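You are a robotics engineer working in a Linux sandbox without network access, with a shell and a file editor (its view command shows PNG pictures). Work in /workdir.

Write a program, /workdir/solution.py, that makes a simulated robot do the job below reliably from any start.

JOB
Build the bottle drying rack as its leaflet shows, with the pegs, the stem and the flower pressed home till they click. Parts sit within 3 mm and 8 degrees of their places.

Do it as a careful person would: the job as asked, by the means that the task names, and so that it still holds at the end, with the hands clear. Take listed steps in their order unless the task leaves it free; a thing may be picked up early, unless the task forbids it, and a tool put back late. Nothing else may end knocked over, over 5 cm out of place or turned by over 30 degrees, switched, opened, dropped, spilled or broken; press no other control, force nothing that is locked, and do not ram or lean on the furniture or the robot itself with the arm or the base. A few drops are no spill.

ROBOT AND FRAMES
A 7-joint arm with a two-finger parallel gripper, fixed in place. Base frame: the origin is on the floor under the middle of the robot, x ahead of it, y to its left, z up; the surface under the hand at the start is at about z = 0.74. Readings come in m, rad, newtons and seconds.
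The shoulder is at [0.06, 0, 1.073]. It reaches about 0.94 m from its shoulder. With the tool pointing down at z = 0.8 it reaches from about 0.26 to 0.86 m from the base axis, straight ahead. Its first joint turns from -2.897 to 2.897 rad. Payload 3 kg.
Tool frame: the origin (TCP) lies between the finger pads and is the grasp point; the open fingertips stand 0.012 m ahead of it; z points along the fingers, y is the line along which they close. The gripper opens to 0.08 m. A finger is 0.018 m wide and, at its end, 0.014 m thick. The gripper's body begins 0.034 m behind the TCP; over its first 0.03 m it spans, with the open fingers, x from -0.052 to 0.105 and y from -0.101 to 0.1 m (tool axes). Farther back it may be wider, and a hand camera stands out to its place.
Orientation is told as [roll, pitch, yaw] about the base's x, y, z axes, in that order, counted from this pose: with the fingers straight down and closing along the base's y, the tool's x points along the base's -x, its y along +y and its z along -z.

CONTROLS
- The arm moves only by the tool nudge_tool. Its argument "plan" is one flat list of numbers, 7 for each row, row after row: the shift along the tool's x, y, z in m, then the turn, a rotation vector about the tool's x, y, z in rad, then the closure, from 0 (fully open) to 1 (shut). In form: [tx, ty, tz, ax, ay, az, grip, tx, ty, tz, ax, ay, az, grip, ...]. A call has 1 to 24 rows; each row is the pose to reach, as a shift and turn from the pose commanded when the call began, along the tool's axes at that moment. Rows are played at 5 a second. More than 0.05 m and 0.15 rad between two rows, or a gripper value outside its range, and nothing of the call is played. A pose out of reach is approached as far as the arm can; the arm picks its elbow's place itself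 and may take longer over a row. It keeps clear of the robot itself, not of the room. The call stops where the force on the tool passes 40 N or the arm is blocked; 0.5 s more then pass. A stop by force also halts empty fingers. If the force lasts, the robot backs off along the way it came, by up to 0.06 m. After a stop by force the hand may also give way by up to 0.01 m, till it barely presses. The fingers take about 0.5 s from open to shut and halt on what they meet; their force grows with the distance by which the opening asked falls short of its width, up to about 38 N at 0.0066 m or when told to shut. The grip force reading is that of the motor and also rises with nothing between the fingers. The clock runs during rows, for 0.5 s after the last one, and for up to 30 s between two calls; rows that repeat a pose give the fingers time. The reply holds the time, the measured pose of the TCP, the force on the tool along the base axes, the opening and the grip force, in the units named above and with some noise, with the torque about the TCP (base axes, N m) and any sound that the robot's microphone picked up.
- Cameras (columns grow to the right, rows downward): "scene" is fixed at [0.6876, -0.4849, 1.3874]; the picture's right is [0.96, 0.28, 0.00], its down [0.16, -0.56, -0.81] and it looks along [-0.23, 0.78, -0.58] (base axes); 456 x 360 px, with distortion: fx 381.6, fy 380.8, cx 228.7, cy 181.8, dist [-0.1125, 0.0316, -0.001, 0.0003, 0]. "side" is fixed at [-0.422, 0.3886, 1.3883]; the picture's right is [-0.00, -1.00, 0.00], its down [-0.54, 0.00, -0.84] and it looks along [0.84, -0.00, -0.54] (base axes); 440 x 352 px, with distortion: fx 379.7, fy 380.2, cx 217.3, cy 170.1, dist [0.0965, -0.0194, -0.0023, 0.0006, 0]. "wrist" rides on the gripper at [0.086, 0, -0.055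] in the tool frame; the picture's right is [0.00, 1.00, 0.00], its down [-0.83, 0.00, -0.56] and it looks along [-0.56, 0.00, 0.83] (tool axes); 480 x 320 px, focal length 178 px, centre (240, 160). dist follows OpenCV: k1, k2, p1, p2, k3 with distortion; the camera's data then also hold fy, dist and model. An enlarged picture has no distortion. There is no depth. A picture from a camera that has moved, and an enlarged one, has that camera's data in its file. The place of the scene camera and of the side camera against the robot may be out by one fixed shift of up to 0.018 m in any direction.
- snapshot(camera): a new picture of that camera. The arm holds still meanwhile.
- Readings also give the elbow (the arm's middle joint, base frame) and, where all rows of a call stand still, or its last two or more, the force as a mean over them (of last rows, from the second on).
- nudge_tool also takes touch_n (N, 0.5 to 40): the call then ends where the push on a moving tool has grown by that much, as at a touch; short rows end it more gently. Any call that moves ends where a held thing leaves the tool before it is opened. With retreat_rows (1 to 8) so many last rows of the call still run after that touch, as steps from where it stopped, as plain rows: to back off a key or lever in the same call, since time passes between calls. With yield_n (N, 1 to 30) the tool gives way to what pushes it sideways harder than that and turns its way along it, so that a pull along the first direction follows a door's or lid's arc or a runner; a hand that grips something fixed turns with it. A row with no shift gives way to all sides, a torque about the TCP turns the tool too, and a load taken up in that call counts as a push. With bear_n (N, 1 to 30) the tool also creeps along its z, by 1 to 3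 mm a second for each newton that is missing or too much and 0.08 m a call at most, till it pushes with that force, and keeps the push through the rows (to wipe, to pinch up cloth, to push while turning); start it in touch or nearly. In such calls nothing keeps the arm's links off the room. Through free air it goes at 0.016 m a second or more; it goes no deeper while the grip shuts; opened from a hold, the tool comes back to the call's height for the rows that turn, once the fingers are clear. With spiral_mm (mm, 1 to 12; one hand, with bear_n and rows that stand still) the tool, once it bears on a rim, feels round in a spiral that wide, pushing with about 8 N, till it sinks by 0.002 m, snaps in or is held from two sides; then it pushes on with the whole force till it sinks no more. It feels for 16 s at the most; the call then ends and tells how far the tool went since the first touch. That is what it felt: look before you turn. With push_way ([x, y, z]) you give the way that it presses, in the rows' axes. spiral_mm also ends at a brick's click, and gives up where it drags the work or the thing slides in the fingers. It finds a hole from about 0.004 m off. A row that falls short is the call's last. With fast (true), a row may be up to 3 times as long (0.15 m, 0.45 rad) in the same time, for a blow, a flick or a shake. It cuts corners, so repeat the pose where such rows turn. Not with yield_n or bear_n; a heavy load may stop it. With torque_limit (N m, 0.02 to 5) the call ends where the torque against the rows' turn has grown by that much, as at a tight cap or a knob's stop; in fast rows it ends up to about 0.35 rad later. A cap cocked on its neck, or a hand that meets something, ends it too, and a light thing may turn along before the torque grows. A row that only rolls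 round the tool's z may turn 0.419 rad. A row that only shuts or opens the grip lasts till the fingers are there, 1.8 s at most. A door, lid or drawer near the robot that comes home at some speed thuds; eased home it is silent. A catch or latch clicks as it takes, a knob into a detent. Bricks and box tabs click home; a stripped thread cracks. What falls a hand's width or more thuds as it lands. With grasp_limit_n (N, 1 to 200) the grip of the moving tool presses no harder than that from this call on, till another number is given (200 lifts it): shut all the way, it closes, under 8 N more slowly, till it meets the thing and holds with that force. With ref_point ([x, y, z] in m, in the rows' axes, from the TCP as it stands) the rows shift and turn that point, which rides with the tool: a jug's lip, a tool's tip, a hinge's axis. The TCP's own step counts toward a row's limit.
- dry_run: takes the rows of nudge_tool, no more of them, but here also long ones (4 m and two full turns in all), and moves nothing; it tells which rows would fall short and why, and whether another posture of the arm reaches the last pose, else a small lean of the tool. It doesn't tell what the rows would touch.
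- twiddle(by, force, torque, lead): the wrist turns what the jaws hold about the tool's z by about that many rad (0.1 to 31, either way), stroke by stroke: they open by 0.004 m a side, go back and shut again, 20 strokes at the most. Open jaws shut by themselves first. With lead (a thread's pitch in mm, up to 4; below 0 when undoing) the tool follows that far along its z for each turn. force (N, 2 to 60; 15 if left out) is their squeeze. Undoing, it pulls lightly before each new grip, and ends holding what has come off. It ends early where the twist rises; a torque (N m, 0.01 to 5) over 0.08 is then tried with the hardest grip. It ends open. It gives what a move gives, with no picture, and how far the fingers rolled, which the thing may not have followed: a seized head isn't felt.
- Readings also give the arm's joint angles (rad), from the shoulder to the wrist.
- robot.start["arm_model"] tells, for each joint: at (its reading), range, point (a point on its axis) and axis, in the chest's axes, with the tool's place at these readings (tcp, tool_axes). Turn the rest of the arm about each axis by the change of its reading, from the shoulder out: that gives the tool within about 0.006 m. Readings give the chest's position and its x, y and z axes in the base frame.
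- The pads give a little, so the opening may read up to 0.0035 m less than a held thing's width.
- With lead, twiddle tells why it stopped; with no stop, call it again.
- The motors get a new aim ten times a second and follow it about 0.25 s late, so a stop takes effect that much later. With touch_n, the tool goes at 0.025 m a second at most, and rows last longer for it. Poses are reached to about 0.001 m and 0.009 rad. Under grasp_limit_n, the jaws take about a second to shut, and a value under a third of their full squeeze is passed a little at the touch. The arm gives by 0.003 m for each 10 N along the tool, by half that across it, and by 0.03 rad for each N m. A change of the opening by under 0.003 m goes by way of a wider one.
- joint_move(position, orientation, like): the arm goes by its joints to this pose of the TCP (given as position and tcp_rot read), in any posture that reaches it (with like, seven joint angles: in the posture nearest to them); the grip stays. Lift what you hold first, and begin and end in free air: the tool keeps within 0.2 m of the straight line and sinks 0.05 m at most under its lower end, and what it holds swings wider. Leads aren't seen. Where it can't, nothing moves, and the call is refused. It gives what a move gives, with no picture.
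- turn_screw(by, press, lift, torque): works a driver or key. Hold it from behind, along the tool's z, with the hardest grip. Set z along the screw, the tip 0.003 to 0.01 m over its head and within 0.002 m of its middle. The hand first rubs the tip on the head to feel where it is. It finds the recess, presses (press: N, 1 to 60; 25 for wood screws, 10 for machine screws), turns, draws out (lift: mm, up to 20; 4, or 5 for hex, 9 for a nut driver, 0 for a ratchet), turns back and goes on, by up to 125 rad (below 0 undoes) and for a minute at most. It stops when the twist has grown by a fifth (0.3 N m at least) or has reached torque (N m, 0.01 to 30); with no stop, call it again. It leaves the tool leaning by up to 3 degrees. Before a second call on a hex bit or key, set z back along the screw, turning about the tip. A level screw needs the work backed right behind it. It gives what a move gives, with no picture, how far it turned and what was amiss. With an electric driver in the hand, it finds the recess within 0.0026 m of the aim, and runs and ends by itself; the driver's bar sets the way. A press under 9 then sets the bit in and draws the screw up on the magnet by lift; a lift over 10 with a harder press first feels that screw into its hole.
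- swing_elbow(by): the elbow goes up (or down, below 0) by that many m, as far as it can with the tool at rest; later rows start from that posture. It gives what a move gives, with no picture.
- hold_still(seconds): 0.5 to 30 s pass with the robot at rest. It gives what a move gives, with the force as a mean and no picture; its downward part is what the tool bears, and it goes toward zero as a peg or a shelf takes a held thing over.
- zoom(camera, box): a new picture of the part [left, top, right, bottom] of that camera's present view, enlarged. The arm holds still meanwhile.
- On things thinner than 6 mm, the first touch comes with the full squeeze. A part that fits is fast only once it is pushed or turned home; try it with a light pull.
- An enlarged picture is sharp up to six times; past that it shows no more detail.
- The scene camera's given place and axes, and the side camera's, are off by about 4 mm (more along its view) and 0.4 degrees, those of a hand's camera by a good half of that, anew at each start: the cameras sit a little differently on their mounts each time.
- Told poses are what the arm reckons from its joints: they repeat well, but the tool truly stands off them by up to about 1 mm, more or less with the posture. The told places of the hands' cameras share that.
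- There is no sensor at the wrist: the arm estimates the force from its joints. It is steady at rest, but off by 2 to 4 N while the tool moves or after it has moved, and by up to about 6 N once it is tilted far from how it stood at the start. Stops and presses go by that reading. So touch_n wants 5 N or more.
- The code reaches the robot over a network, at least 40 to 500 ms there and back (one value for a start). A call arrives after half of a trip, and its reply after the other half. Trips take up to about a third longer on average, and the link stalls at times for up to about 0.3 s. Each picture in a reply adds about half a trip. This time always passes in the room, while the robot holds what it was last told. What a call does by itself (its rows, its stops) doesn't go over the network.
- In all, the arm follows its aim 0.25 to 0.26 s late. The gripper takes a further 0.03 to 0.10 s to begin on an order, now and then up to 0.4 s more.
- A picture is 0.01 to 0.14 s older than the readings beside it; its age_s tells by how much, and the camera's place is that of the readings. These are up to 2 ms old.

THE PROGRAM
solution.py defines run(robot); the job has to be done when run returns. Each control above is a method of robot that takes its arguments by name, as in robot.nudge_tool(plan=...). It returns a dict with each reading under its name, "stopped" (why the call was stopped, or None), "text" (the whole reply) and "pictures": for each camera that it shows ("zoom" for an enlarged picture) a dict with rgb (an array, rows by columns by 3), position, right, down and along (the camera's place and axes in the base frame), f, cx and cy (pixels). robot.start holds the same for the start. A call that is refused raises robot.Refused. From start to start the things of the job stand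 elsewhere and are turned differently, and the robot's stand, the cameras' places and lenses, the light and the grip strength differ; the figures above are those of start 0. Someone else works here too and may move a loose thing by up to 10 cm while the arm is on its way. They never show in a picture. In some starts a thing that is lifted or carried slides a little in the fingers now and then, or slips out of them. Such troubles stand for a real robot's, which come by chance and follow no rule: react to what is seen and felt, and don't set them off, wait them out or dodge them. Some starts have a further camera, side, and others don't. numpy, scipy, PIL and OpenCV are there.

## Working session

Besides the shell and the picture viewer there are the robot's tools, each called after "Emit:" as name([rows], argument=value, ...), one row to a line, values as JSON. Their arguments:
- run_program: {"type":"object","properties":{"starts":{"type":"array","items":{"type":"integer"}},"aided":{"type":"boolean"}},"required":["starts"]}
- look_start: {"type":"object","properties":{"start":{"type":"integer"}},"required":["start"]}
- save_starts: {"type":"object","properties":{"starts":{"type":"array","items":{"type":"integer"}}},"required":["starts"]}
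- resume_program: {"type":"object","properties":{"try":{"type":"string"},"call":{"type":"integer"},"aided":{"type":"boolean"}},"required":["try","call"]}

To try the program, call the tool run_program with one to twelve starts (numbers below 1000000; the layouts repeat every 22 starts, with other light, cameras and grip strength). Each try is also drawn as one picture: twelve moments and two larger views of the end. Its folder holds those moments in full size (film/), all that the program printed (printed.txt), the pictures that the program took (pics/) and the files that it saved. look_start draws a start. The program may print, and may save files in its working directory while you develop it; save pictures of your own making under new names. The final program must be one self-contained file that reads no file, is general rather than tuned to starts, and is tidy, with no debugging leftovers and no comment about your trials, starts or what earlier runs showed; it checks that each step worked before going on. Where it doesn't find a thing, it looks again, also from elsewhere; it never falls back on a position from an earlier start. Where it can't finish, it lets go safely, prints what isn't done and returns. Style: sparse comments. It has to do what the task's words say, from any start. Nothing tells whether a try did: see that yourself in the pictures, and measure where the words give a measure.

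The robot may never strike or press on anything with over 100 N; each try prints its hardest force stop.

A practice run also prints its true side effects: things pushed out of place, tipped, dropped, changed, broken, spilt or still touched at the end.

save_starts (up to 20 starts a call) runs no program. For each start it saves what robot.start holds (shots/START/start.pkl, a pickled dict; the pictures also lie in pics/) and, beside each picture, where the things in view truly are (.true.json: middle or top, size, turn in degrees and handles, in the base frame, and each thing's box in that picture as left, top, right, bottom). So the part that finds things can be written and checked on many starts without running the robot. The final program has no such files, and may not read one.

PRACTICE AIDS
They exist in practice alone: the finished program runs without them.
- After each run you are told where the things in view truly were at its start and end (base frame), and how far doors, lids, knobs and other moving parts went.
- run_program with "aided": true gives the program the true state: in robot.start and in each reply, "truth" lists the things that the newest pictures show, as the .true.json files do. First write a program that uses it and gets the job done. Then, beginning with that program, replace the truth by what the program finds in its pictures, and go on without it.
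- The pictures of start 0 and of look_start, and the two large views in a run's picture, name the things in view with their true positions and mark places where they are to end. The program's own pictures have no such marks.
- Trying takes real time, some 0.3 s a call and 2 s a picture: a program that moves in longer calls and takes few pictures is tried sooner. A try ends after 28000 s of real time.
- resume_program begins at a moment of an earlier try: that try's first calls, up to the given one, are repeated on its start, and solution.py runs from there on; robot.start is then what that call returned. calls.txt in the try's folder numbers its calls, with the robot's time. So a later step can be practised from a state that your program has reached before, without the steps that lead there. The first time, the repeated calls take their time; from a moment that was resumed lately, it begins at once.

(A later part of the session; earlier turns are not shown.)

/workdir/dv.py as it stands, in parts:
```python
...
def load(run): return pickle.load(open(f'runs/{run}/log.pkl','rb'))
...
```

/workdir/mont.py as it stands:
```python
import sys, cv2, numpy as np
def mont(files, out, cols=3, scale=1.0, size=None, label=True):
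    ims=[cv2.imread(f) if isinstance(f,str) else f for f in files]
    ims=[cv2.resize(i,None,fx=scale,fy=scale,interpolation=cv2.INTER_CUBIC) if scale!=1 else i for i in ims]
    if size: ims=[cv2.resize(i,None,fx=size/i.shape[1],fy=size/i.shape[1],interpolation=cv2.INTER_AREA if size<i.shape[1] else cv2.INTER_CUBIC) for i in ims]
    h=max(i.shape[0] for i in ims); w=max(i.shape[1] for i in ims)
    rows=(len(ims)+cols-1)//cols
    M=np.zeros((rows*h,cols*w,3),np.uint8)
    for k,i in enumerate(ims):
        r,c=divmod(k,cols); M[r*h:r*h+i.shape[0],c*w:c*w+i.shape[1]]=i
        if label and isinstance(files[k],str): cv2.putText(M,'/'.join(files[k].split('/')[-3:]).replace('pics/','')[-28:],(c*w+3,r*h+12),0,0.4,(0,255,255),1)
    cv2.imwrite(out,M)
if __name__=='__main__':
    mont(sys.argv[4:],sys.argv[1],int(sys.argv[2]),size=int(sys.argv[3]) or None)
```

```bash
cd /workdir && cat src/d_scene.py src/e_plan.py
```

```text
# ---------------------------------------------------------------- scene

class Seat:
    """A part's place on the base. It enters there at the height of the mouth."""

    def __init__(self, shape, at, foot, mouth, clicks=False):
        self.shape, self.local, self.depth, self.clicks = shape, shift(np.r_[at, foot]), mouth - foot, clicks
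        self.on_stem = mouth > SOCKET_TOP
        self.filled = False

    def offset(self, base, T):
        """A part's pose against the nearest right one."""
        return max((inv(base @ self.local @ turn) @ T for turn in self.shape.symmetries()), key=np.trace)


def rack_seats():
    """In the order of the leaflet."""
    top = 0.209
    return ([Seat(HOOP, at, PLATE, SOCKET_TOP) for at in HOOP_SEATS] + [Seat(POT, POT_SEAT, PLATE, 0.029)]
            + [Seat(shape, at, 0.021, SOCKET_TOP, True)
               for shape, seats in ((SHORT, SHORT_SEATS), (TALL, TALL_SEATS), (STEM, [STEM_SEAT])) for at in seats]
            + [Seat(shape, STEM_SEAT, foot, top, shape is FLOWER)
               for shape, foot in ((WIDE, 0.105), (SLEEVE, 0.131), (NARROW, 0.171), (FLOWER, 0.199))])


def polar(radius, azimuth, height, pitch=0.2):
    return pointing_down(circle(azimuth) * radius + UP * height, azimuth, pitch)


def best_fit(fits):
    return max(fits, key=lambda found: found[1], default=(None, 0))


class Scene:
    """Where the base, the parts and the obstacles are."""
    HIGH = 1.12

    def __init__(self, arm):
        self.arm = arm
        self.seats = rack_seats()
        self.base = self.leaflet = None
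        self.loose, self.doubt = [], joined([])
        self.shunned = []

    def built(self, base=None):
        base = self.base if base is None else base
        return [Thing(seat.shape, base @ seat.local) for seat in self.seats if seat.filled]

    def points(self, but=(), base=True):
        """The surfaces of all known things."""
        things = self.loose + self.built() + [self.leaflet] + [Thing(BASE, self.base)] * base
        return joined(thing.skin for thing in things if thing and thing not in but)

    def view_from(self, tool, points=None):
        self.arm.move(tool)
        return self.arm.look(points)

    def rise(self):
        self.arm.lift(max(self.HIGH - self.arm.aim[2, 3], 0), 0.04)

    def find_base(self, views):
        """Tells whether the views show the base, and takes over its place."""
        places = Volume(views, shift(X * 0.25), (1.2, 1.7)).scan(
            BASE, [raised(spin(a), TABLE) for a in BASE.turns(0.09)], 3)
        base, quality = best_fit(fit(BASE, T, views, [0.005, 0.005, 0.0003, 0.002, 0.002, 0.04], 0.008,
                                     joined(thing.skin for thing in self.built(T))) for _, T in places)
        if quality > 0.45:
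            self.base = base
        return quality > 0.45

    def begin(self):
        self.rise()
        first = heading(self.arm.tool[:3, 3])
        views = []
        for azimuth in [first] + sorted(np.arange(-2, 3) * 0.6, key=lambda a: abs(a - first / 2)):
            views.append(self.view_from(polar(0.5, azimuth, self.HIGH)))
            if len(views) > 1 and self.find_base(views):
                break
        else:
            raise Setback('the base is not to be seen')
        views = self.sweep()
        self.find_base(views)
        self.calibrate(views)
        self.take_stock(views)

    def sweep(self, offset=0.):
        azimuth = heading(self.base[:3, 3]) + offset
        arcs = ([polar(0.5 + offset / 3, azimuth + a, self.HIGH) for a in np.linspace(-0.77, 0.77, 5)]
                + [polar(0.72 + offset / 5, azimuth + a, self.HIGH - 0.02) for a in np.linspace(0.58, -0.58, 4)])
        return [self.view_from(tool) for tool in arcs]

    def calibrate(self, views):
        """Circles over the base to learn how the camera sits on the hand."""
        centre, azimuth = self.base[:3, 3] * [1, 1, 0], heading(self.base[:3, 3])
        sockets = apply(self.base, BASE.inside[:, :3])
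        self.arm.move(pointing_down(centre + UP * 1.1, azimuth - TURN / 4))
        postures = [(0.95, yaw, 0) for yaw in np.arange(-1, 3) * TURN / 4] + [(0.99, 0, 0.5), (0.99, 0, -0.2)]
        close = [self.view_from(pointing_down(centre + UP * z, azimuth + yaw, pitch), sockets)
                 for z, yaw, pitch in postures]
        self.base = calibrate(self.arm.camera, self.base, close + views[5:])
        if min(fit(BASE, self.base, [view], [0.0005] * 6, 0.002)[1] for view in close) < 0.45:
            self.arm.camera.mount = np.eye(4)
            raise Setback('the pictures of the base do not agree')
        for view in views:
            view.paint()

    def survey(self, offset=0.):
        self.rise()
        views = self.sweep(offset)
        self.find_base(views)
        self.take_stock(views)

    def circle_round(self, centre, points=None):
        """Three views of a place, from high enough to pass over everything."""
        self.rise()
        yaws = heading(centre) + np.array([-1., 0, 1])
        reach = np.clip(norm(centre[:2]) - 0.3, 0.05, 0.15)
        return [self.view_from(pointing_down(centre * [1, 1, 0] - circle(yaw) * reach + UP * 1.08, yaw, 0.2), points)
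                for yaw in yaws]

    def take_stock(self, views):
        volume = Volume(views, spin(heading(self.base[:3, 3])) @ shift(X * 0.56), (0.85, 1.5))
        places = volume.scan(LEAFLET, [raised(spin(a), TABLE) for a in np.arange(-0.9, 0.9, 0.06)], 2)
        T, quality = best_fit(fit(LEAFLET, T, views, [0.02, 0.02, 0.001, 0.002, 0.02, 0.06], 0.02) for _, T in places)
        if quality > 0.3:
            self.leaflet = Thing(LEAFLET, T)
        self.map_table(volume)
        self.loose = []
        shapes = list(dict.fromkeys(seat.shape for seat in self.seats if not seat.filled))
        for shape in shapes:
            self.find_standing(shape, volume)
        for shape in shapes:
            if self.missing(shape):
                self.find_fallen(shape, volume)

    def missing(self, shape):
        return (sum(seat.shape is shape and not seat.filled for seat in self.seats)
                - sum(thing.shape is shape for thing in self.loose))

    def map_table(self, volume):
        """Parts are sought on the table; what borders it, except in front, may be a wall."""
        table = volume.table()
        outline = apply(inv(volume.plane(0)) @ self.base, corners(box((-0.18, 0.18), (-0.12, 0.12), (0, 0))))
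        cv2.fillConvexPoly(table, cv2.convexHull(np.int32(outline[:, :2])), 1)
        volume.allowed = cv2.dilate(table, disc(4))
        lattice = np.zeros_like(table)
        lattice[::5, ::5] = 1
        bare = volume.places(table & lattice)
        beyond = volume.places(cv2.dilate(table, disc(45)) & (1 - table) & lattice)
        back = max(circle(np.arange(0, TURN, 0.02)), key=lambda way: np.quantile(bare @ way, 0.005))
        beyond = beyond[beyond @ back > np.quantile(bare @ back, 0.005) + 0.03]
        if self.leaflet:
            x, y, _ = apply(inv(self.leaflet.pose), beyond).T
            beyond = beyond[(x < -0.03) | (abs(y) > 0.24)]
        self.doubt = joined(beyond + UP * z for z in (0.81, 0.84, 0.87))

    def find_standing(self, shape, volume):
        wanted, found = self.missing(shape), []
        for score, T in volume.scan(shape, [raised(spin(a), TABLE + 0.003) for a in shape.turns(0.2)], wanted + 3):
            if score < 0.25 or any(norm(thing.middle - apply(T, shape.middle)) < 0.02 for thing in self.built()):
                continue
            starts = [T @ spin(a) for a in shape.turns(0.4)] if shape is FLOWER else [T]
            T, quality = best_fit(fit(shape, start, volume.views, [0.004, 0.004, 0.003, 0.06, 0.06, 0.2], 0.005)
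                                  for start in starts)
            found.append((score * quality, Thing(shape, T)))
        found.sort(key=lambda pair: -pair[0])
        self.loose += [thing for merit, thing in found[:wanted] if merit > 0.22]

    def known(self):
        sockets = apply(self.base, BASE.skin[BASE.skin[:, 2] > PLATE])
        return np.r_[self.points([self.leaflet], base=False), sockets]

    def find_fallen(self, shape, whole):
        """Seeks the part in any attitude where the known things leave its colour unexplained."""
        volume = Volume([view.without(self.known()) for view in whole.views], whole.centre, whole.size)
        volume.allowed = whole.allowed
        places = volume.scan(shape, shape.attitudes((0.1, 0.8, TURN / 4, TURN / 2), 0.26, [0.008]), 12)
        visited = []
        for _, T in places:
            middle = apply(T, shape.middle)
            if self.missing(shape) and len(visited) < 4 and all(norm(middle - other) > 0.06 for other in visited):
                visited.append(middle)
                self.examine(shape, middle)

    def examine(self, shape, middle):
        around = middle + circle(np.arange(8) * TURN / 8) * (0.035 + 0.6 * shape.height)
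        views = [view.without(self.known()) for view in self.circle_round(middle, around)]
        attitudes = shape.attitudes((0.1, 0.4, 0.75, 1.1, 1.35, TURN / 4, 1.9, 2.5, TURN / 2), 0.16, [0.002, 0.02])
        places = Volume(views, shift(middle), (0.3, 0.3)).scan(shape, attitudes, 8)
        T, quality = best_fit(locate(shape, T, views, [0.003, 0.003, 0.003, 0.06, 0.06, 0.06],
                                     pivot=shift(apply(T, shape.middle))) for _, T in places)
        if quality > 0.5:
            self.loose.append(Thing(shape, T))

    def check(self, view, centre):
        """Makes sure that the loose parts around the centre are still where they were."""
        for thing in self.loose:
            if norm(thing.middle[:2] - centre[:2]) < 0.25 and presence(thing, view, self.points([thing])) < 0.3:
                raise Setback(f'the {thing.shape.name} has been moved')


# ---------------------------------------------------------------- planning

# Where each part can be taken: point, yaw of the tool, width, slack at each finger, cost.
HOLDS = {
    HOOP: [((0, 0, 0.073), TURN / 4, 0.008, 0.009, 0), ((0, 0, 0.052), 0, 0.074, 0.003, 0.8),
           ((0, 0.033, 0.05), 0, 0.008, 0.007, 0.9), ((0, -0.033, 0.05), 0, 0.008, 0.007, 0.9)],
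    POT: [((0, 0, 0.066), 0, 0.054, 0.012, 0), ((0, 0, 0.075), 0, 0.054, 0.012, 0.1)],
    SHORT: [((0, 0, 0.065), 0, 0.0124, 0.009, 0), ((0, 0, 0.048), 0, 0.0124, 0.007, 0.15)],
    TALL: [((0, 0, 0.11), 0, 0.0124, 0.009, 0), ((0, 0, 0.085), 0, 0.0124, 0.007, 0.15)],
    STEM: [((0, 0, 0.174), 0, 0.0116, 0.009, 0), ((0, 0, 0.148), 0, 0.0116, 0.007, 0.15),
           ((0, 0, 0.11), 0, 0.0116, 0.007, 0.2)],
    WIDE: [((0, 0, 0.029), 0, 0.025, 0.006, 0), ((0.031, 0.031, 0.036), TURN / 8, 0.007, 0.009, 2)],
    SLEEVE: [((0, 0, 0.034), 0, 0.021, 0.008, 0), ((0, 0, 0.026), 0, 0.021, 0.008, 0.15)],
    NARROW: [((0, 0, 0.029), 0, 0.025, 0.005, 0)],
    FLOWER: [((0, 0, 0.016), TURN / 4, 0.04, 0.009, 0), ((0, 0, 0.016), -TURN / 4, 0.04, 0.009, 0)]}
APPROACH = 0.034


class Grasp:
    """The tool's pose in a part's frame. A lying part is taken with the pads' corners, by the tool standing off."""

    def __init__(self, shape, hold, pitch, standoff):
        self.point, yaw, self.width, slack, cost = hold
        self.point = np.array(self.point)
        self.local = pointing_down(self.point + circle(yaw) * np.sign(pitch) * standoff, yaw, pitch)
        self.opening, self.loosened = min(self.width + 2 * slack, WIDEST), min(self.width + 0.01, WIDEST)
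        own = apply(inv(self.local), shape.skin)
        self.fits = (box_distance(hand_boxes(self.opening), own).min() > 0.001
                     and box_distance(hand_boxes(self.width + 0.006), own).min() > -0.0005)
        self.cost = cost + 0.6 * min(abs(pitch), 0.8) ** 2 + 0.1 * abs(pitch) + 30 * standoff


@functools.cache
def grasps(shape):
    tilts = ([(pitch, 0) for pitch in (0.15, 0.3, 0.42, 0.55, 0.68)]
             + list(itertools.product((0.8, 0.95, 1.1, 1.25), (0, 0.007, 0.01, 0.0125))))
    options = [Grasp(shape, hold, sign * pitch, standoff) for hold in HOLDS[shape]
               for sign, (pitch, standoff) in [(1, (0, 0)), *itertools.product((1, -1), tilts)]]
    return sorted((grasp for grasp in options if grasp.fits), key=lambda grasp: grasp.cost)


def lowest(tool, boxes):
    return apply(tool, joined(map(corners, boxes)))[:, 2].min()


def room(tool, opening, points):
    """The gaps around the fingers, and around the rest of the hand and the wrist."""
    boxes, rods = hand_boxes(opening), links(tool)
    q = apply(inv(tool), points)
    q = q[(abs(q - [0.03, 0, -0.06]) < [0.12, 0.14, 0.13]).all(1)]
    bottom = min(min(rod.a[2], rod.b[2]) - rod.radius for rod in rods)
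    high = points[points[:, 2] > bottom - 0.04]
    floor = min(bottom, lowest(tool, boxes[6:])) - TABLE - 0.004
    return (box_distance(boxes[:6], q).min(initial=1),
            min(box_distance(boxes[6:], q).min(initial=floor), *[rod.distance(high).min(initial=1) for rod in rods]))


class Site:
    """The surroundings of a place where the hand has to work while it sees a target."""

    def __init__(self, scene, target, but=(), floor=TABLE):
        self.target, self.floor, self.shunned = target, floor, scene.shunned
        self.points = near(scene.points(but), target[0], 0.4)
        self.doubt = near(scene.doubt, target[0], 0.3)
        self.screens = near(scene.points(but, base=False), target[0], 0.16)

    def cost(self, tool, opening, lift):
        tilt, yaw = posture(tool)
        if abs(yaw) > 2.65 or norm(tilt) > 1.3 or lowest(tool, hand_boxes(opening)[:6]) < self.floor:
            return np.inf
        reach = max(stretch(tool), stretch(raised(tool, 0.12)))
        if reach > 0.71:
            return np.inf
        gaps = [room(T, opening, self.points) for T in [tool, backed(tool, APPROACH)][:1 + (norm(tilt) > 0.35)]]
        gap = (np.array(gaps) * [2.5, 1]).min()
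        if gap < 0.001:
            return np.inf
        eye = (raised(tool, lift) @ MOUNT)[:3, 3]
        blind = np.mean([Rod(eye, point, 0.004).distance(self.screens).min(initial=1) < 0 for point in self.target])
        walls = (box_distance(hand_boxes(opening), apply(inv(tool), self.doubt)) < 0.018).sum()
        tried = sum(np.exp(-norm((tool - T)[:3] * [1.5, 1.5, 1.5, 25]) ** 2) for T in self.shunned)
        return (np.exp(-gap / 0.008) + 0.3 * blind + 0.5 * walls / (walls + 5) + 0.001 * walls + tried
                + 0.1 * ramp(abs(yaw), 2.2, 2.65) + 0.2 * ramp(reach, 0.68, 0.71)
                + 0.5 * ramp(norm(tilt), 0.7, 1.3) + 0.01 * abs(yaw + TURN / 8))


def picking(thing, site, grasp):
    """The best of the part's equal turns to take it in, as (cost, pose)."""
    return min(((site.cost(T @ grasp.local, grasp.opening, APPROACH), T)
                for T in thing.pose @ np.array(thing.shape.symmetries())), key=lambda option: option[0])


def fall(seat, held):
    """How far above its seat a part has to be let go, so that the stem stays clear of the hand."""
    axis = np.linspace(-UP * 0.05, UP * (seat.depth - 0.004), 40)
    for height in np.arange(0, seat.depth - 0.012, 0.002) if seat.on_stem else []:
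        if box_distance(hand_boxes(0.03)[6:], apply(held, axis - UP * height)).min() > 0.009:
            return height
    return max(seat.depth - 0.012, 0) * seat.on_stem


def placing(scene, seat, held, opening):
    """The best turn to put a part in its seat in, as (cost, pose in the base's frame)."""
    home = scene.base @ seat.local
    site = Site(scene, apply(home, circle(np.arange(6) * TURN / 6) * 0.008 + UP * seat.depth))
    if seat.on_stem:
        site.points, site.screens = (points[norm(points[:, :2] - home[:2, 3], axis=1) > 0.011]
                                     for points in (site.points, site.screens))
    height = fall(seat, held)
    return min(((site.cost(raised(home @ turn, height) @ inv(held), opening, seat.depth + 0.012 - height),
                 seat.local @ turn) for turn in seat.shape.symmetries()), key=lambda option: option[0])


def pick_site(scene, thing):
    target = apply(thing.pose, np.outer([0.5, 0.2, 0.9], UP * thing.shape.height))
    return Site(scene, target, [thing], max(thing.skin[:, 2].min() - 0.001, TABLE))


def choose(scene, seat, things, later):
    """The part and the grasp that suit the seat best, as (thing, its pose, grasp); later(grasp) adds its cost."""
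    best, choice = np.inf, None
    sites = [pick_site(scene, thing) for thing in things]
    for grasp in grasps(seat.shape):
        if grasp.cost >= best:
            break
        for thing, site in zip(things, sites):
            cost, T = picking(thing, site, grasp)
            if cost + grasp.cost < best:
                cost += grasp.cost + later(grasp)
                if cost < best:
                    best, choice = cost, (thing, T, grasp)
    return choice


def headroom(scene, start, goal, opening, held):
    """The least height at which the hand and its load get from over the start to over the goal."""
    points = np.r_[scene.points(), scene.doubt]
    height = max(start[2, 3], goal[2, 3])

    def blocked(tool, around):
        if held:
            skin, load = held.shape.skin, tool @ held.pose
            gap = box_distance([[skin.min(0), skin.max(0)]], apply(inv(load), around)).min(initial=1)
            if min(gap, apply(load, skin)[:, 2].min() - TABLE - 0.015) < 0.016:
                return True
        return min(room(tool, opening, around)) < 0.016

    for tool in [start] + line(start, goal, 0.02):
        around = near(points, tool[:3, 3], 0.4)
        while height < Scene.HIGH + 0.1 and blocked(raised(tool, height - tool[2, 3]), around):
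            height += 0.008
    return height
```

```bash
cd /workdir && cat src/f_task.py src/z_dev.py
```

```text
# ---------------------------------------------------------------- task

def askew(offset, shape):
    """Whether a part's pose against its seat is too far off."""
    turn = abs(heading(offset[:3, 0])) * bool(shape.fold)
    return norm(offset[:3, 3]) > 0.004 or lean(offset) > 0.08 or turn > 0.1


class Builder:
    """`held` is the part in the fingers, with its pose in the tool frame."""

    def __init__(self, robot):
        self.arm = Arm(robot)
        self.scene = Scene(self.arm)
        self.held = self.grasp = self.origin = None
        self.pads = 0.

    def travel(self, goal):
        """Goes over everything to the goal."""
        arm = self.arm
        height = headroom(self.scene, arm.aim, goal, max(arm.width, arm.opening), self.held)
        arm.move(*[raised(T, height - T[2, 3]) for T in (arm.aim, goal)], goal)

    def pick(self, seat):
        """Fallen parts go first, since they may lie in the way."""
        scene = self.scene
        things = [thing for thing in scene.loose if thing.shape is seat.shape]
        later = functools.cache(lambda grasp: placing(scene, seat, inv(grasp.local), grasp.loosened)[0])
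        choice = (choose(scene, seat, [thing for thing in things if lean(thing.pose) > 0.5], later)
                  or choose(scene, seat, things, later))
        if not choice:
            raise Setback(f'no {seat.shape.name} is within reach')
        self.take(*choice)
        self.arm.lift(0.03, 0.01)

    def take(self, thing, T, grasp):
        arm, scene, shape = self.arm, self.scene, thing.shape
        thing.pose = T
        blockers = near(scene.points([thing]), thing.middle, 0.2)

        def tool_at(distance):
            return backed(thing.pose @ grasp.local @ shift(-Y * self.pads), distance)

        def see(views):
            spread = [0.002, 0.002, 0.0015, 0.03, 0.03, 0.06 * bool(shape.fold)]
            found, quality = locate(shape, thing.pose, views, spread, blockers, thing.pose)
            if quality < 0.45 or norm(apply(found, grasp.point) - apply(T, grasp.point)) > 0.02:
                raise Setback(f'the {shape.name} is not where it was')
            thing.pose = found

        arm.opening = grasp.opening
        self.travel(raised(tool_at(APPROACH), 0.06))
        first = arm.look()
        scene.check(first, thing.middle)
        see([first])
        arm.move(tool_at(APPROACH + 0.002), step=0.02)
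        second = arm.look(thing.skin)
        see([second])
        see([first, second])
        arm.move(tool_at(APPROACH))
        scene.shunned.append(tool_at(0))
        left = arm.feel(arm.aim[:3, 2] * APPROACH, 10, 0.004)
        low = lowest(tool_at(0), hand_boxes(grasp.opening)) < thing.skin[:, 2].min() + 0.003
        if left > 0.005 * low:
            raise Setback(f'the hand met something at the {shape.name}')
        if low and not left and lean(thing.pose) > 0.5:
            arm.feel(-UP * 0.006, 6, 0.001)
        arm.grip(0)
        if abs(arm.width + 0.001 - grasp.width) > 0.0035:
            raise Setback(f'the grasp missed the {shape.name}')
        scene.shunned.pop()
        scene.loose.remove(thing)
        local = inv(arm.tool) @ thing.pose
        self.held = Thing(shape, shift(Y * (self.pads - apply(local, grasp.point)[1])) @ local)
        self.grasp, self.origin = grasp, thing.pose

    def see_held(self, view, blockers=()):
        held, tool = self.held, self.arm.tool
        T, quality = locate(held.shape, tool @ held.pose, [view], [0.001] * 3 + [0.025] * 3, blockers, tool)
        if quality < 0.4:
            raise Setback(f'the {held.shape.name} is not in the hand as it should be')
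        held.pose = inv(tool) @ T
        self.pads += 0.3 * (np.clip(apply(held.pose, self.grasp.point)[1], -0.002, 0.002) - self.pads)

    def blockers(self, at):
        load = [apply(self.arm.tool, self.held.skin)] if self.held else []
        return joined([near(self.scene.points(base=False), at, 0.3), *load])

    def see_base(self, view, at, reach):
        scene = self.scene
        spread = np.array([0.6, 0.6, 0.1, 0.4, 0.4, 3]) * reach
        base, quality = fit(BASE, scene.base, [view], spread, reach, self.blockers(at), shift(at))
        if quality < 0.4:
            raise Setback('the base is not where it was')
        scene.base = base

    def see_stem(self, view, top):
        scene = self.scene
        stem = next(thing for thing in scene.built() if thing.shape is STEM)
        blockers = self.blockers(top)
        blockers = blockers[STEM.distance(apply(inv(stem.pose), blockers)) > 0.002]
        T, quality = fit(STEM, stem.pose, [view], np.array([0.001, 0.001, 0.0004, 0.002, 0.002, 0]), 0.002,
                         blockers, shift(top))
        if quality < 0.3:
            raise Setback('the stem is not where it was')
        scene.base = shift(apply(T @ inv(stem.pose), top) - top) @ scene.base

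    def install(self, seat):
        arm, scene, held = self.arm, self.scene, self.held
        cost, local = placing(scene, seat, held.pose, self.grasp.loosened)
        if cost == np.inf:
            raise Setback(f'the {seat.shape.name} cannot be put in as it is held')

        def tool_at(height):
            return raised(scene.base @ local, height) @ inv(held.pose)

        def mouth():
            return apply(scene.base @ local, UP * seat.depth)

        self.travel(tool_at(seat.depth + 0.04))
        view = arm.look()
        self.see_base(view, mouth(), 0.004)
        self.see_held(view)
        gap, play = (0.022, 0.001) if seat.on_stem else (0.012, 0.002)
        for aside in play * np.array([0, 0, 1, -1, 2, -2]):
            arm.move(tool_at(seat.depth + gap), step=0.015)
            around = mouth() - UP * 0.02 * seat.on_stem + circle(np.arange(8) * TURN / 8) * 0.045
            view = arm.look(np.r_[apply(arm.tool, held.skin), around])
            if seat.on_stem:
                self.see_stem(view, mouth())
            else:
                self.see_base(view, mouth(), 0.002)
            self.see_held(view, near(scene.points(base=False), mouth(), 0.15))
            arm.move(shift(unit(arm.aim[:3, 0] * [1, 1, 0]) * aside) @ tool_at(seat.depth + 0.004), step=0.01)
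            if self.push_home(seat, (scene.base @ local)[2, 3]):
                return self.let_go()
            arm.lift(0.008, 0.004)
        raise Setback(f'the {seat.shape.name} does not go in')

    def push_home(self, seat, level):
        """Tells whether the part went in; level is the height of its foot when it is home."""
        arm = self.arm

        def height():
            return (arm.tool @ self.held.pose)[2, 3] - level

        arm.clicked = False
        arm.feel(-UP * (0.006 + min(seat.depth, 0.013)), 8)
        note('entered', round(height(), 4), 'of', round(seat.depth, 4), arm.clicked, arm.reading['ft_force'])
        if height() > seat.depth - 0.004:
            return False
        way = height() - fall(seat, self.held.pose)
        if way > 0.002 and not seat.clicks:
            arm.feel(-UP * way, 8, 0.004 if seat.on_stem else 0.002)
            note('slid', round(height(), 4), arm.reading['ft_force'])
        for force in (18, 25, 30):
            if seat.clicks and not arm.clicked:
                arm.feel(-UP * (max(height(), 0) + force / 2500), force)
                note('pressed', round(height(), 4), arm.clicked, arm.reading['ft_force'])
        return arm.clicked or not seat.clicks or height() < 0.001

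    def let_go(self):
        """A hoop is first left to settle between barely opened fingers, or it would tip."""
        arm, shape = self.arm, self.held.shape
        if arm.push > 6:
            arm.lift((arm.push - 3) / 3000)
        self.held = None
        if shape is HOOP:
            arm.grip(self.grasp.width + 0.002)
        arm.grip(self.grasp.loosened)
        clear = backed(arm.aim, 0.025)
        arm.move(clear, raised(clear, 0.025), step=0.015)

    def inspect(self, seat, views):
        """The pose of the part in its seat."""
        scene, home = self.scene, self.scene.base @ seat.local
        others = [thing for thing in scene.built() if norm(thing.pose - home) > 1e-6]
        blockers = joined(thing.skin for thing in others + scene.loose + [Thing(BASE, scene.base)])
        spread = [0.001, 0.001, 0.0015, 0.05, 0.05, 0.05 * bool(seat.shape.fold)]
        T, quality = locate(seat.shape, home, views, spread, near(blockers, home[:3, 3], 0.2), home)
        note('inspected', seat.shape.name, round(quality, 2), six(seat.offset(scene.base, T)))
        return T if quality > 0.35 else None

    def straighten(self, seat, T):
        """Grips a part that stands askew in its seat and sets it right."""
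        scene, thing = self.scene, Thing(seat.shape, T)
        scene.loose.append(thing)
        choice = choose(scene, seat, [thing], lambda grasp: 0)
        if not choice:
            raise Setback(f'the {seat.shape.name} cannot be reached in its seat')
        self.take(*choice)
        T = self.arm.tool @ self.held.pose
        self.arm.move(T @ inv(seat.offset(scene.base, T)) @ inv(self.held.pose))
        self.let_go()

    def confirm(self, seat):
        for _ in range(4):
            T = self.inspect(seat, [self.arm.look(apply(self.scene.base @ seat.local, seat.shape.skin))])
            if T is None or norm(seat.offset(self.scene.base, T)[:3, 3]) > 0.005:
                raise Setback(f'the {seat.shape.name} is not in its seat')
            if not askew(seat.offset(self.scene.base, T), seat.shape):
                return
            self.straighten(seat, T)
        raise Setback(f'the {seat.shape.name} does not stay straight')

    def put_back(self):
        arm = self.arm
        self.travel(raised(self.origin, 0.035) @ inv(self.held.pose))
        arm.feel(-UP * 0.037, 7)
        self.let_go()

    def regroup(self, attempt):
        """Finds out afresh how things stand."""
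        arm, scene = self.arm, self.scene
        if self.held and arm.width < self.grasp.width / 2:
            self.held = None
        if self.held and attempt % 3 == 0:
            self.put_back()
        if self.held:
            scene.find_base(scene.circle_round(scene.base[:3, 3]))
            return
        arm.grip(max(arm.opening, arm.width + 0.01))
        arm.move(backed(arm.aim, 0.02), step=0.01)
        scene.survey(0.12 * ((attempt - 1) % 3 * 2 % 3 - 1) * (attempt > 1))

    def fill(self, seat):
        for attempt in range(8):
            try:
                if attempt:
                    self.regroup(attempt)
                if not self.held:
                    self.pick(seat)
                self.install(seat)
                if not seat.clicks:
                    self.confirm(seat)
                seat.filled = True
                return
            except Setback as setback:
                note('SETBACK', setback)
        raise Setback('no attempt is left')

    def build(self):
        self.scene.begin()
        for seat in self.scene.seats:
            self.fill(seat)
        self.scene.rise()


def run(robot):
    Builder(robot).build()


# ---- development logging (not part of the final program)
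import pickle, time, os, traceback
np.set_printoptions(precision=4, suppress=True, linewidth=200)
_run, _fit, _choose, _headroom = run, fit, choose, headroom
LOG, FITS, SPENT, STATES = [], [], {}, {}
RESUME, ONLY, BASECALL, HOOK = None, None, 0, None
SHAPES = {s.name: s for s in (HOOP, POT, SHORT, TALL, STEM, WIDE, SLEEVE, NARROW, FLOWER)}
DETAIL = open('detail.txt', 'w')


def six(T):
    return np.r_[T[:3, 3] * 1e3, np.degrees(rotvec(T[:3, :3]))].round(1)


def N():
    return BASECALL + len(LOG) - 1


def say(*words):
    print('#%d' % N(), *words, file=DETAIL, flush=True)


def note(*words):
    say('  ', *words)
    if words[0] == 'SETBACK':
        print('#%d' % N(), *words)


class Spy:
    def __init__(self, robot):
        self.robot, self.start, self.Refused = robot, robot.start, robot.Refused
        LOG.append(('start', {}, robot.start))

    def __getattr__(self, name):
        def call(**k):
            t0 = time.time()
            r = getattr(self.robot, name)(**k)
            SPENT[name] = SPENT.get(name, 0) + time.time() - t0
            LOG.append((name, k, r))
            if r.get('stopped') or r.get('heard'):
                say('     t=%s' % r.get('t'), name, (r.get('stopped') or '').replace('the force on the tool changed by as much as was asked', 'touch')[:90], '| heard', r.get('heard'), r.get('position'), r.get('ft_force'), r.get('grip_width'))
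            return r
        return call


def overlay(view, shape, T, T0, text):
    z = 2
    im = cv2.resize(np.uint8(view.rgb[..., ::-1] * (.75 + .25 * view.clear[..., None])), None, fx=z, fy=z, interpolation=cv2.INTER_CUBIC)
    P = shape.outline(apply(inv(T), view.frame[:3, 3]))[0]
    for u in view.project(apply(T, P))[0]:
        if abs(u).max() < 3000:
            cv2.circle(im, tuple(np.round((u + .5) * z - .5).astype(int).tolist()), 1, (255, 0, 0), -1)
    cv2.putText(im, text, (5, 40), 0, .7, (0, 0, 255), 2)
    return im


def fit(shape, T, views, spread, reach, blockers=(), pivot=None):
    T2, q = _fit(shape, T, views, spread, reach, blockers, pivot)
    if len(views) < 5:
        at = T[:3, 3] if pivot is None or shape not in (BASE, STEM) else pivot[:3, 3]
        D = T2 @ inv(T); R = views[-1].tool[:3, :3]
        n = len(FITS); FITS.append(0)
        say('     fit%03d %s q %.2f reach %.3f d(tool) %s mm rot %s deg z %.4f' % (n, shape.name, q, reach, np.round(R.T @ (apply(D, at) - at) * 1e3, 1), np.round(np.degrees(R.T @ rotvec(D[:3, :3])), 1), T2[2, 3]))
        os.makedirs('fits', exist_ok=True)
        cv2.imwrite('fits/%03d.jpg' % n, overlay(views[-1], shape, T2, T, '%03d %s %.2f' % (n, shape.name, q)), [1, 75])
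    return T2, q


def choose(scene, seat, things, later):
    t0 = time.time()
    choice = _choose(scene, seat, things, later)
    if choice:
        thing, T, grasp = choice
        tool = T @ grasp.local
        say(seat.shape.name, 'at', T[:3, 3], 'lean %.0f' % np.degrees(lean(T)), 'wrist %.2f tilt %.2f stretch %.3f room %s grasp %s %.2f later %.2f' % (posture(tool)[1], norm(posture(tool)[0]), stretch(tool), np.round(room(tool, grasp.opening, scene.points([thing])), 4), grasp.point, grasp.cost, later(grasp)), '%.1fs' % (time.time() - t0))
    return choice


def state(b):
    s, c = b.scene, b.arm.camera
    return copy.deepcopy(dict(cam=(c.f, c.size, c.mount, c.grey), base=s.base, leaflet=s.leaflet and s.leaflet.pose, doubt=s.doubt,
        loose=[(t.shape.name, t.pose) for t in s.loose], filled=[x.filled for x in s.seats], pads=b.pads, opening=b.arm.opening, aim=b.arm.aim,
        held=b.held and (b.held.shape.name, b.held.pose, b.grasp.local, b.origin)))


def restore(b, S):
    s, c = b.scene, b.arm.camera
    c.f, c.size, c.mount, c.grey = S['cam']
    s.base, s.doubt, b.pads, b.arm.opening, b.arm.aim = S['base'], S['doubt'], S['pads'], S['opening'], S['aim']
    s.leaflet = None if S['leaflet'] is None else Thing(LEAFLET, S['leaflet'])
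    s.loose = [Thing(SHAPES[n], T) for n, T in S['loose']]
    for x, f in zip(s.seats, S['filled']):
        x.filled = f
    if S['held']:
        n, T, local, b.origin = S['held']
        b.held = Thing(SHAPES[n], T)
        b.grasp = min(grasps(SHAPES[n]), key=lambda g: norm(g.local - local))


def marking(name):
    inner = getattr(Builder, name)

    def outer(self, *a):
        STATES[N()] = (name, state(self))
        say('STATE', name, getattr(a[0], 'shape', LEAFLET).name if a else '')
        pickle.dump(STATES, open('states.pkl', 'wb'))
        if HOOK:
            HOOK(self, name, *a)
        return inner(self, *a)
    setattr(Builder, name, outer)


for _name in ('pick', 'install', 'regroup'):
    marking(_name)


def run(robot):
    global BASECALL
    t0 = time.time()
    try:
        spy = Spy(robot)
        if RESUME:
            BASECALL = RESUME[1]
            name, S = pickle.load(open(f'/workdir/runs/{RESUME[0]}/states.pkl', 'rb'))[RESUME[1]]
            spy.start = dict(robot.start, pictures={'wrist': dict(f=1, rgb=np.zeros((2, 2, 3)))})
            b = Builder(spy)
            restore(b, S)
            if name == 'regroup':
                b.regroup(1)
        else:
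            b = Builder(spy)
        if RESUME:
            b.scene.begin = lambda: None
        fill = b.fill
        b.fill = lambda seat: None if seat.filled or (ONLY and b.scene.seats.index(seat) not in ONLY) else fill(seat)
        b.build()
    except Exception:
        print(traceback.format_exc()[-600:])
    finally:
        print('calls', len(LOG), 'real %.0f s' % (time.time() - t0), 'sim', [r['t'] for n, k, r in LOG if 't' in r][-1], {k: round(v) for k, v in SPENT.items()})
        pickle.dump(LOG, open('log.pkl', 'wb'))
```

```bash
cd /workdir && ls runs | tail -12; ls runs/017_start7; cat show.sh; cat dv.py | head -60; cat replay.py; cat t_plan2.py; cat tr.py
```

```text
014_start5
014_start6
014_start7
014_start8
014_start9
015_start1
016_start1
016_start2
016_start4
016_start7
017_start4
017_start7
calls.txt
detail.txt
film
film.png
fits
log.pkl
pics
printed.txt
solution.py
states.pkl
#!/bin/bash
grep -v ' fit[0-9]* \|STATE' runs/$1/detail.txt | sed 's/nudge_tool stopped in row/row/' | cut -c1-${2:-170}
import pickle,glob,numpy as np,cv2
from mont import mont
np.set_printoptions(precision=4,suppress=True,linewidth=200)
def survey(s):
    return pickle.load(open(sorted(glob.glob(f'runs/01[3-5]_start{s}/survey.pkl'))[-1],'rb'))
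import core
from core import *
def sviews(s,cam):
    S=survey(s); return {k:[View(cam,p,T,w) for t,p,T,w in S['log'] if t==k] for k in('near','far','spin','tilt')},S['truth']
def draw(view,items,z=2):
    im=cv2.resize(np.uint8(view.rgb[...,::-1]*(.75+.25*view.clear[...,None])),None,fx=z,fy=z,interpolation=cv2.INTER_CUBIC)
    for shape,T in items:
        P=shape.outline(apply(inv(T),view.frame[:3,3]))[0]
        for u in view.project(apply(T,P))[0]:
            if abs(u).max()<3000: cv2.circle(im,tuple(np.round((u+.5)*z-.5).astype(int).tolist()),1,(255,0,0),-1)
    return im
NAMES={'plate hoop':HOOP,'wide branch ring':WIDE,'narrow branch ring':NARROW,'spacer sleeve':SLEEVE,'spoon pot':POT,'short bottle peg':SHORT,'tall bottle peg':TALL,'drying rack base':BASE}
def cviews(s):
    cam=Camera(); cam.mount,cam.grey,B=pickle.load(open('calib.pkl','rb'))[s]
    V,truth=sviews(s,cam); return V['near']+V['far'],B,truth
def cmap(v):
    im=v.colours@np.array([[200,80,255],[0,200,0],[0,220,255],[255,255,255]],np.float32)+v.bare[...,None]*np.array([90,40,0])
    return np.uint8(np.clip(im,0,255))
def TT(r): return pose(Rotation.from_euler('xyz',r['tcp_rot']).as_matrix()@DOWN,r['position'])
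def load(run): return pickle.load(open(f'runs/{run}/log.pkl','rb'))
def logviews(L,cam,only=None):
    out={}; last=L[0][2]
    for i,(n,k,r) in enumerate(L):
        if 'position' in r: last=r
        if n in('snapshot','zoom') and k['camera']=='wrist' and (only is None or i in only):
            out[i]=View(cam,list(r['pictures'].values())[0],TT(last),last['grip_width'])
    return out
def tbase(L):
    b=[t for t in L[0][2]['truth'] if 'base' in t['name']][0]; return shift(np.r_[b['centre'][:2],.74])@spin(np.radians(b['yaw']))
def six(T): return np.r_[T[:3,3]*1e3,rotvec(T[:3,:3])*1e3].round(1)
from dv import *
class Fake:
    class Refused(Exception): pass
    def __init__(s,L,stop): s.L,s.i,s.start,s.stop=L,0,L[0][2],stop
    def __getattr__(s,name):
        def call(**k):
            s.i+=1
            if s.i>=s.stop: raise KeyboardInterrupt
            assert s.L[s.i][0]==name,(s.i,name)
            return s.L[s.i][2]
        return call
def replay(run,stop):
    b=Builder(Fake(load(run),stop))
    try: b.build()
    except KeyboardInterrupt: pass
    return b
from dv import *
import sys,time
# planner on every layout from the truth; the stem and the leaflet come from the layouts' logs where known
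for s in map(int,sys.argv[1:]):
    cam=Camera(dict(f=178,rgb=np.zeros((320,480,3)))); cam.mount,cam.grey,B=pickle.load(open('calib.pkl','rb'))[s]
    V,truth=sviews(s,cam); sc=Scene(None); sc.base=B; sc.find_fallen=lambda *a:print('  missing',a[0].name); sc.take_stock(V['near']+V['far'])
    out=[]
    for seat in sc.seats:
        t0=time.time()
        later=functools.cache(lambda g: placing(sc,seat,inv(g.local),g.loosened)[0])
        c=choose(sc,seat,[t for t in sc.loose if t.shape is seat.shape],later)
        if not c: out.append(seat.shape.name+' NONE'); sc.loose=[t for t in sc.loose if t.shape is not seat.shape]; seat.filled=True; continue
        th,T,g=c; tool=T@g.local; cost=pick_site(sc,th).cost(tool,g.opening,.034)
        if cost+g.cost>0.15 or later(g)>.15 and seat.shape is not HOOP: out.append('%s r%.2f tilt%.2f st%.3f room%s g%.2f c%.2f l%.2f %.1fs'%(seat.shape.name,norm(T[:2,3]),norm(posture(tool)[0]),stretch(tool),np.round(room(tool,g.opening,sc.points([th])),3),g.cost,cost,later(g),time.time()-t0))
        sc.loose.remove(th); seat.filled=True
    print(s,*out,sep='\n   ')
import pickle,sys
L=pickle.load(open(f'/workdir/runs/{sys.argv[1]}/log.pkl','rb')); last={}
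lo,hi=int(sys.argv[3]),int(sys.argv[4])
for i,(n,k,r) in enumerate(L):
    if lo<=i<=hi:
        T=[(t['centre'],t['yaw'],t['tilt']) for t in r.get('truth',[]) if sys.argv[2] in t['name']]
        print(i,n[:5],r.get('t'),r.get('position'),r.get('tcp_rot'),r.get('ft_force'),r.get('grip_width'),[t for t in T if str(t) not in last]); last={str(t) for t in T}
```

```bash
cd /workdir && sed -n '/^#2[23][0-9]/,/^#26[0-9]/p' runs/017_start7/detail.txt | cut -c1-220 | head -70; grep -n -E "^ *(24[0-9]) " runs/017_start7/calls.txt | cut -c1-300
```

```text
#238 STATE pick flower
#238 flower at [0.3718 0.8241 0.7406] lean 1 wrist 2.58 tilt 0.79 stretch 0.706 room [1.     0.0077] grasp [0.    0.    0.016] 0.67 later 0.30 0.3s
#242      fit084 flower q 0.72 reach 0.003 d(tool) [ 0.5 -0.2  1. ] mm rot [-0.1 -0.4 -0.3] deg z 0.7402
#244      fit085 flower q 0.85 reach 0.003 d(tool) [-0.6  0.3  1.1] mm rot [-0.4 -0.2 -0.2] deg z 0.7389
#244      fit086 flower q 0.79 reach 0.003 d(tool) [-0.6  0.1  0.8] mm rot [-0.2  0.  -0.1] deg z 0.7378
#247    SETBACK the grasp missed the flower
#247 STATE regroup leaflet
#270 STATE pick flower
#270 flower at [0.3713 0.8234 0.7415] lean 0 wrist 2.62 tilt 0.79 stretch 0.705 room [1.     0.0081] grasp [0.    0.    0.016] 0.67 later 0.29 0.3s
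#274      fit087 flower q 0.72 reach 0.003 d(tool) [1.3 0.2 1.4] mm rot [-0.5 -0.5  0.5] deg z 0.7412
#276      fit088 flower q 0.86 reach 0.003 d(tool) [-0.8  0.4  1.2] mm rot [-1.  -0.3  0.6] deg z 0.7397
#276      fit089 flower q 0.80 reach 0.003 d(tool) [-0.8  0.1  0.9] mm rot [-0.1 -0.2 -0.1] deg z 0.7386
#279    SETBACK the grasp missed the flower
#279 STATE regroup leaflet
#302 STATE pick flower
#302 flower at [0.3716 0.8235 0.7413] lean 1 wrist 2.59 tilt 0.79 stretch 0.705 room [1.     0.0083] grasp [0.    0.    0.016] 0.67 later 0.30 0.3s
#306      fit090 flower q 0.72 reach 0.003 d(tool) [1.  0.3 1.1] mm rot [-0.1 -0.6  0.2] deg z 0.7411
#308      fit091 flower q 0.86 reach 0.003 d(tool) [-1.   0.1  1. ] mm rot [-0.1 -0.5  0.2] deg z 0.7397
#308      fit092 flower q 0.79 reach 0.003 d(tool) [-0.7  0.1  0.9] mm rot [ 0.  -0.3  0. ] deg z 0.7385
#311    SETBACK the grasp missed the flower
#311 STATE regroup leaflet
#334 STATE pick flower
#334 flower at [0.3717 0.8238 0.7403] lean 1 wrist 1.95 tilt 0.81 stretch 0.708 room [1.     0.0056] grasp [0.    0.    0.016] 0.67 later 0.20 0.3s
#338      fit093 flower q 0.78 reach 0.003 d(tool) [ 0.1 -0.6  2.1] mm rot [ 0.3 -0.9 -0.7] deg z 0.7390
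#340      fit094 flower q 0.86 reach 0.003 d(tool) [-0.2 -0.2  0.4] mm rot [0.2 0.4 0.4] deg z 0.7385
#340      fit095 flower q 0.82 reach 0.003 d(tool) [-0.1 -0.1  0.4] mm rot [0.4 0.3 0.3] deg z 0.7382
#343    SETBACK the grasp missed the flower
#343 STATE regroup leaflet
#366 STATE pick flower
#366 flower at [0.3717 0.8234 0.741 ] lean 1 wrist 2.60 tilt 0.78 stretch 0.705 room [1.     0.0081] grasp [0.    0.    0.016] 0.67 later 0.29 0.3s
#370      fit096 flower q 0.74 reach 0.003 d(tool) [1.  0.1 1.2] mm rot [-0.3 -0.5  0.1] deg z 0.7407
#372      fit097 flower q 0.87 reach 0.003 d(tool) [-0.6  0.2  1.2] mm rot [-0.6 -0.2  0.4] deg z 0.7394
#372      fit098 flower q 0.81 reach 0.003 d(tool) [-0.6  0.   0.8] mm rot [0.1 0.  0. ] deg z 0.7384
#375    SETBACK the grasp missed the flower
240:240 455.7 s nudge_tool
241:241 457.9 s nudge_tool
242:242 458.0 s snapshot
243:243 459.1 s nudge_tool
244:244 459.2 s zoom
245:245 460.4 s nudge_tool
246:246 462.9 s nudge_tool
247:247 464.1 s nudge_tool
248:248 465.1 s nudge_tool
249:249 466.3 s nudge_tool
```

```bash
cd /workdir && cat > /tmp/q.py <<'E'
import sys; sys.path.insert(0,'/workdir')
from dv import *
L=load('017_start7')
for i in range(238,250):
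    n,k,r=L[i]
    print(i,n,r.get('t'),r.get('position'),r.get('tcp_rot'),r.get('ft_force'),r.get('grip_width'),r.get('stopped'),len(k.get('plan',[]))//7, np.round(k.get('plan',[])[-7:],3))
print(L[245][2]['text']); print(L[246][2]['text']); print(L[247][2]['text'])
E
python3 /tmp/q.py; python3 mont.py v/a.png 3 640 runs/017_start7/fits/084.jpg runs/017_start7/fits/085.jpg runs/017_start7/fits/094.jpg
```

```text
238 snapshot None None None None None None 0 []
239 nudge_tool 450.3 [0.5788, 0.3587, 1.1002] [-0.032, -0.302, 1.93] [-1.5, 1.9, -1.0] 0.0576 None 24 [ 0.104  0.295  0.021 -0.075 -0.379 -1.827  0.275]
240 nudge_tool 455.7 [0.4298, 0.6658, 1.1001] [-0.485, 0.426, -2.557] [-3.7, 1.0, 0.4] 0.0576 None 24 [-0.324  0.035  0.1    0.427  0.037 -1.917  0.275]
241 nudge_tool 457.9 [0.3855, 0.7571, 1.1009] [-0.213, 0.705, -2.014] [-3.7, 1.8, 0.9] 0.0576 None 18 [-0.091 -0.01   0.281  0.026  0.154 -0.753  0.275]
242 snapshot None None None None None None 0 []
243 nudge_tool 459.1 [0.3823, 0.7588, 1.0832] [-0.201, 0.702, -2.016] [-5.0, 1.7, 1.5] 0.0576 None 5 [-0.061 -0.001  0.068  0.    -0.001 -0.034  0.275]
244 zoom None None None None None None 0 []
245 nudge_tool 460.4 [0.3783, 0.7631, 1.0643] [-0.169, 0.698, -1.997] [-5.6, 1.7, 1.7] 0.0576 None 2 [-0.025 -0.002  0.034 -0.007  0.002 -0.035  0.275]
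246 nudge_tool 462.9 [0.3815, 0.7849, 1.0389] [-0.169, 0.696, -1.995] [-5.7, 1.8, 1.4] 0.0576 None 9 [-0.    -0.     0.034  0.     0.     0.     0.275]
247 nudge_tool 464.1 [0.3815, 0.7849, 1.0389] [-0.169, 0.698, -1.997] [-5.7, 1.8, 1.8] 0.0 None 1 [-0. -0. -0.  0.  0.  0.  1.]
248 nudge_tool 465.1 [0.3815, 0.7849, 1.039] [-0.169, 0.698, -1.997] [-5.7, 2.0, 1.6] 0.0099 None 1 [-0.    -0.    -0.     0.     0.     0.     0.875]
249 nudge_tool 466.3 [0.3789, 0.7722, 1.054] [-0.169, 0.698, -1.997] [-5.4, 1.9, -0.2] 0.0099 None 3 [-0.    -0.    -0.02   0.    -0.     0.     0.875]
t: 460.4
position: [0.3783, 0.7631, 1.0643]
tcp_rot: [-0.169, 0.698, -1.997]
ft_force: [-5.6, 1.7, 1.7]
wrist_torque: [-0.18, -0.54, -0.28]
grip_width: 0.0576
grip_force: 0.2
joint angles: [-1.735, -0.651, 2.843, 1.414, 0.691, 0.468, -3.643]
elbow: [0.1261, 0.2471, 1.2771]
out of reach, approached as far as the arm can: row 2 (row 2: joint 3, 7 at its end (1 is at the shoulder); short by 0.022 m and 0.035 rad)
joints allow a turn about the tool's z of: [5.934, 0.0]
chest position: [0.0001, -0.0002, 1.073]
chest axes: [[1.0, 0.0, 0.0], [0.0, 1.0, 0.0], [0.0, 0.0, 1.0]]
t: 462.9
position: [0.3815, 0.7849, 1.0389]
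tcp_rot: [-0.169, 0.696, -1.995]
ft_force: [-5.7, 1.8, 1.4]
wrist_torque: [-0.13, -0.47, -0.33]
grip_width: 0.0576
grip_force: 0.0
joint angles: [-1.751, -0.759, 2.852, 1.3, 0.702, 0.473, -3.629]
elbow: [0.132, 0.266, 1.248]
joints allow a turn about the tool's z of: [5.76, 0.0]
chest position: [0.0001, -0.0002, 1.073]
chest axes: [[1.0, 0.0, 0.0], [0.0, 1.0, 0.0], [0.0, 0.0, 1.0]]
t: 464.1
position: [0.3815, 0.7849, 1.0389]
tcp_rot: [-0.169, 0.698, -1.997]
ft_force: [-5.7, 1.8, 1.8]
mean force: [-5.65, 1.84, 1.71]
wrist_torque: [-0.16, -0.44, -0.34]
grip_width: 0.0
grip_force: 31.2
joint angles: [-1.751, -0.757, 2.852, 1.3, 0.702, 0.473, -3.629]
elbow: [0.132, 0.266, 1.248]
joints allow a turn about the tool's z of: [5.76, 0.0]
chest position: [0.0001, -0.0002, 1.073]
chest axes: [[1.0, 0.0, 0.0], [0.0, 1.0, 0.0], [0.0, 0.0, 1.0]]
```

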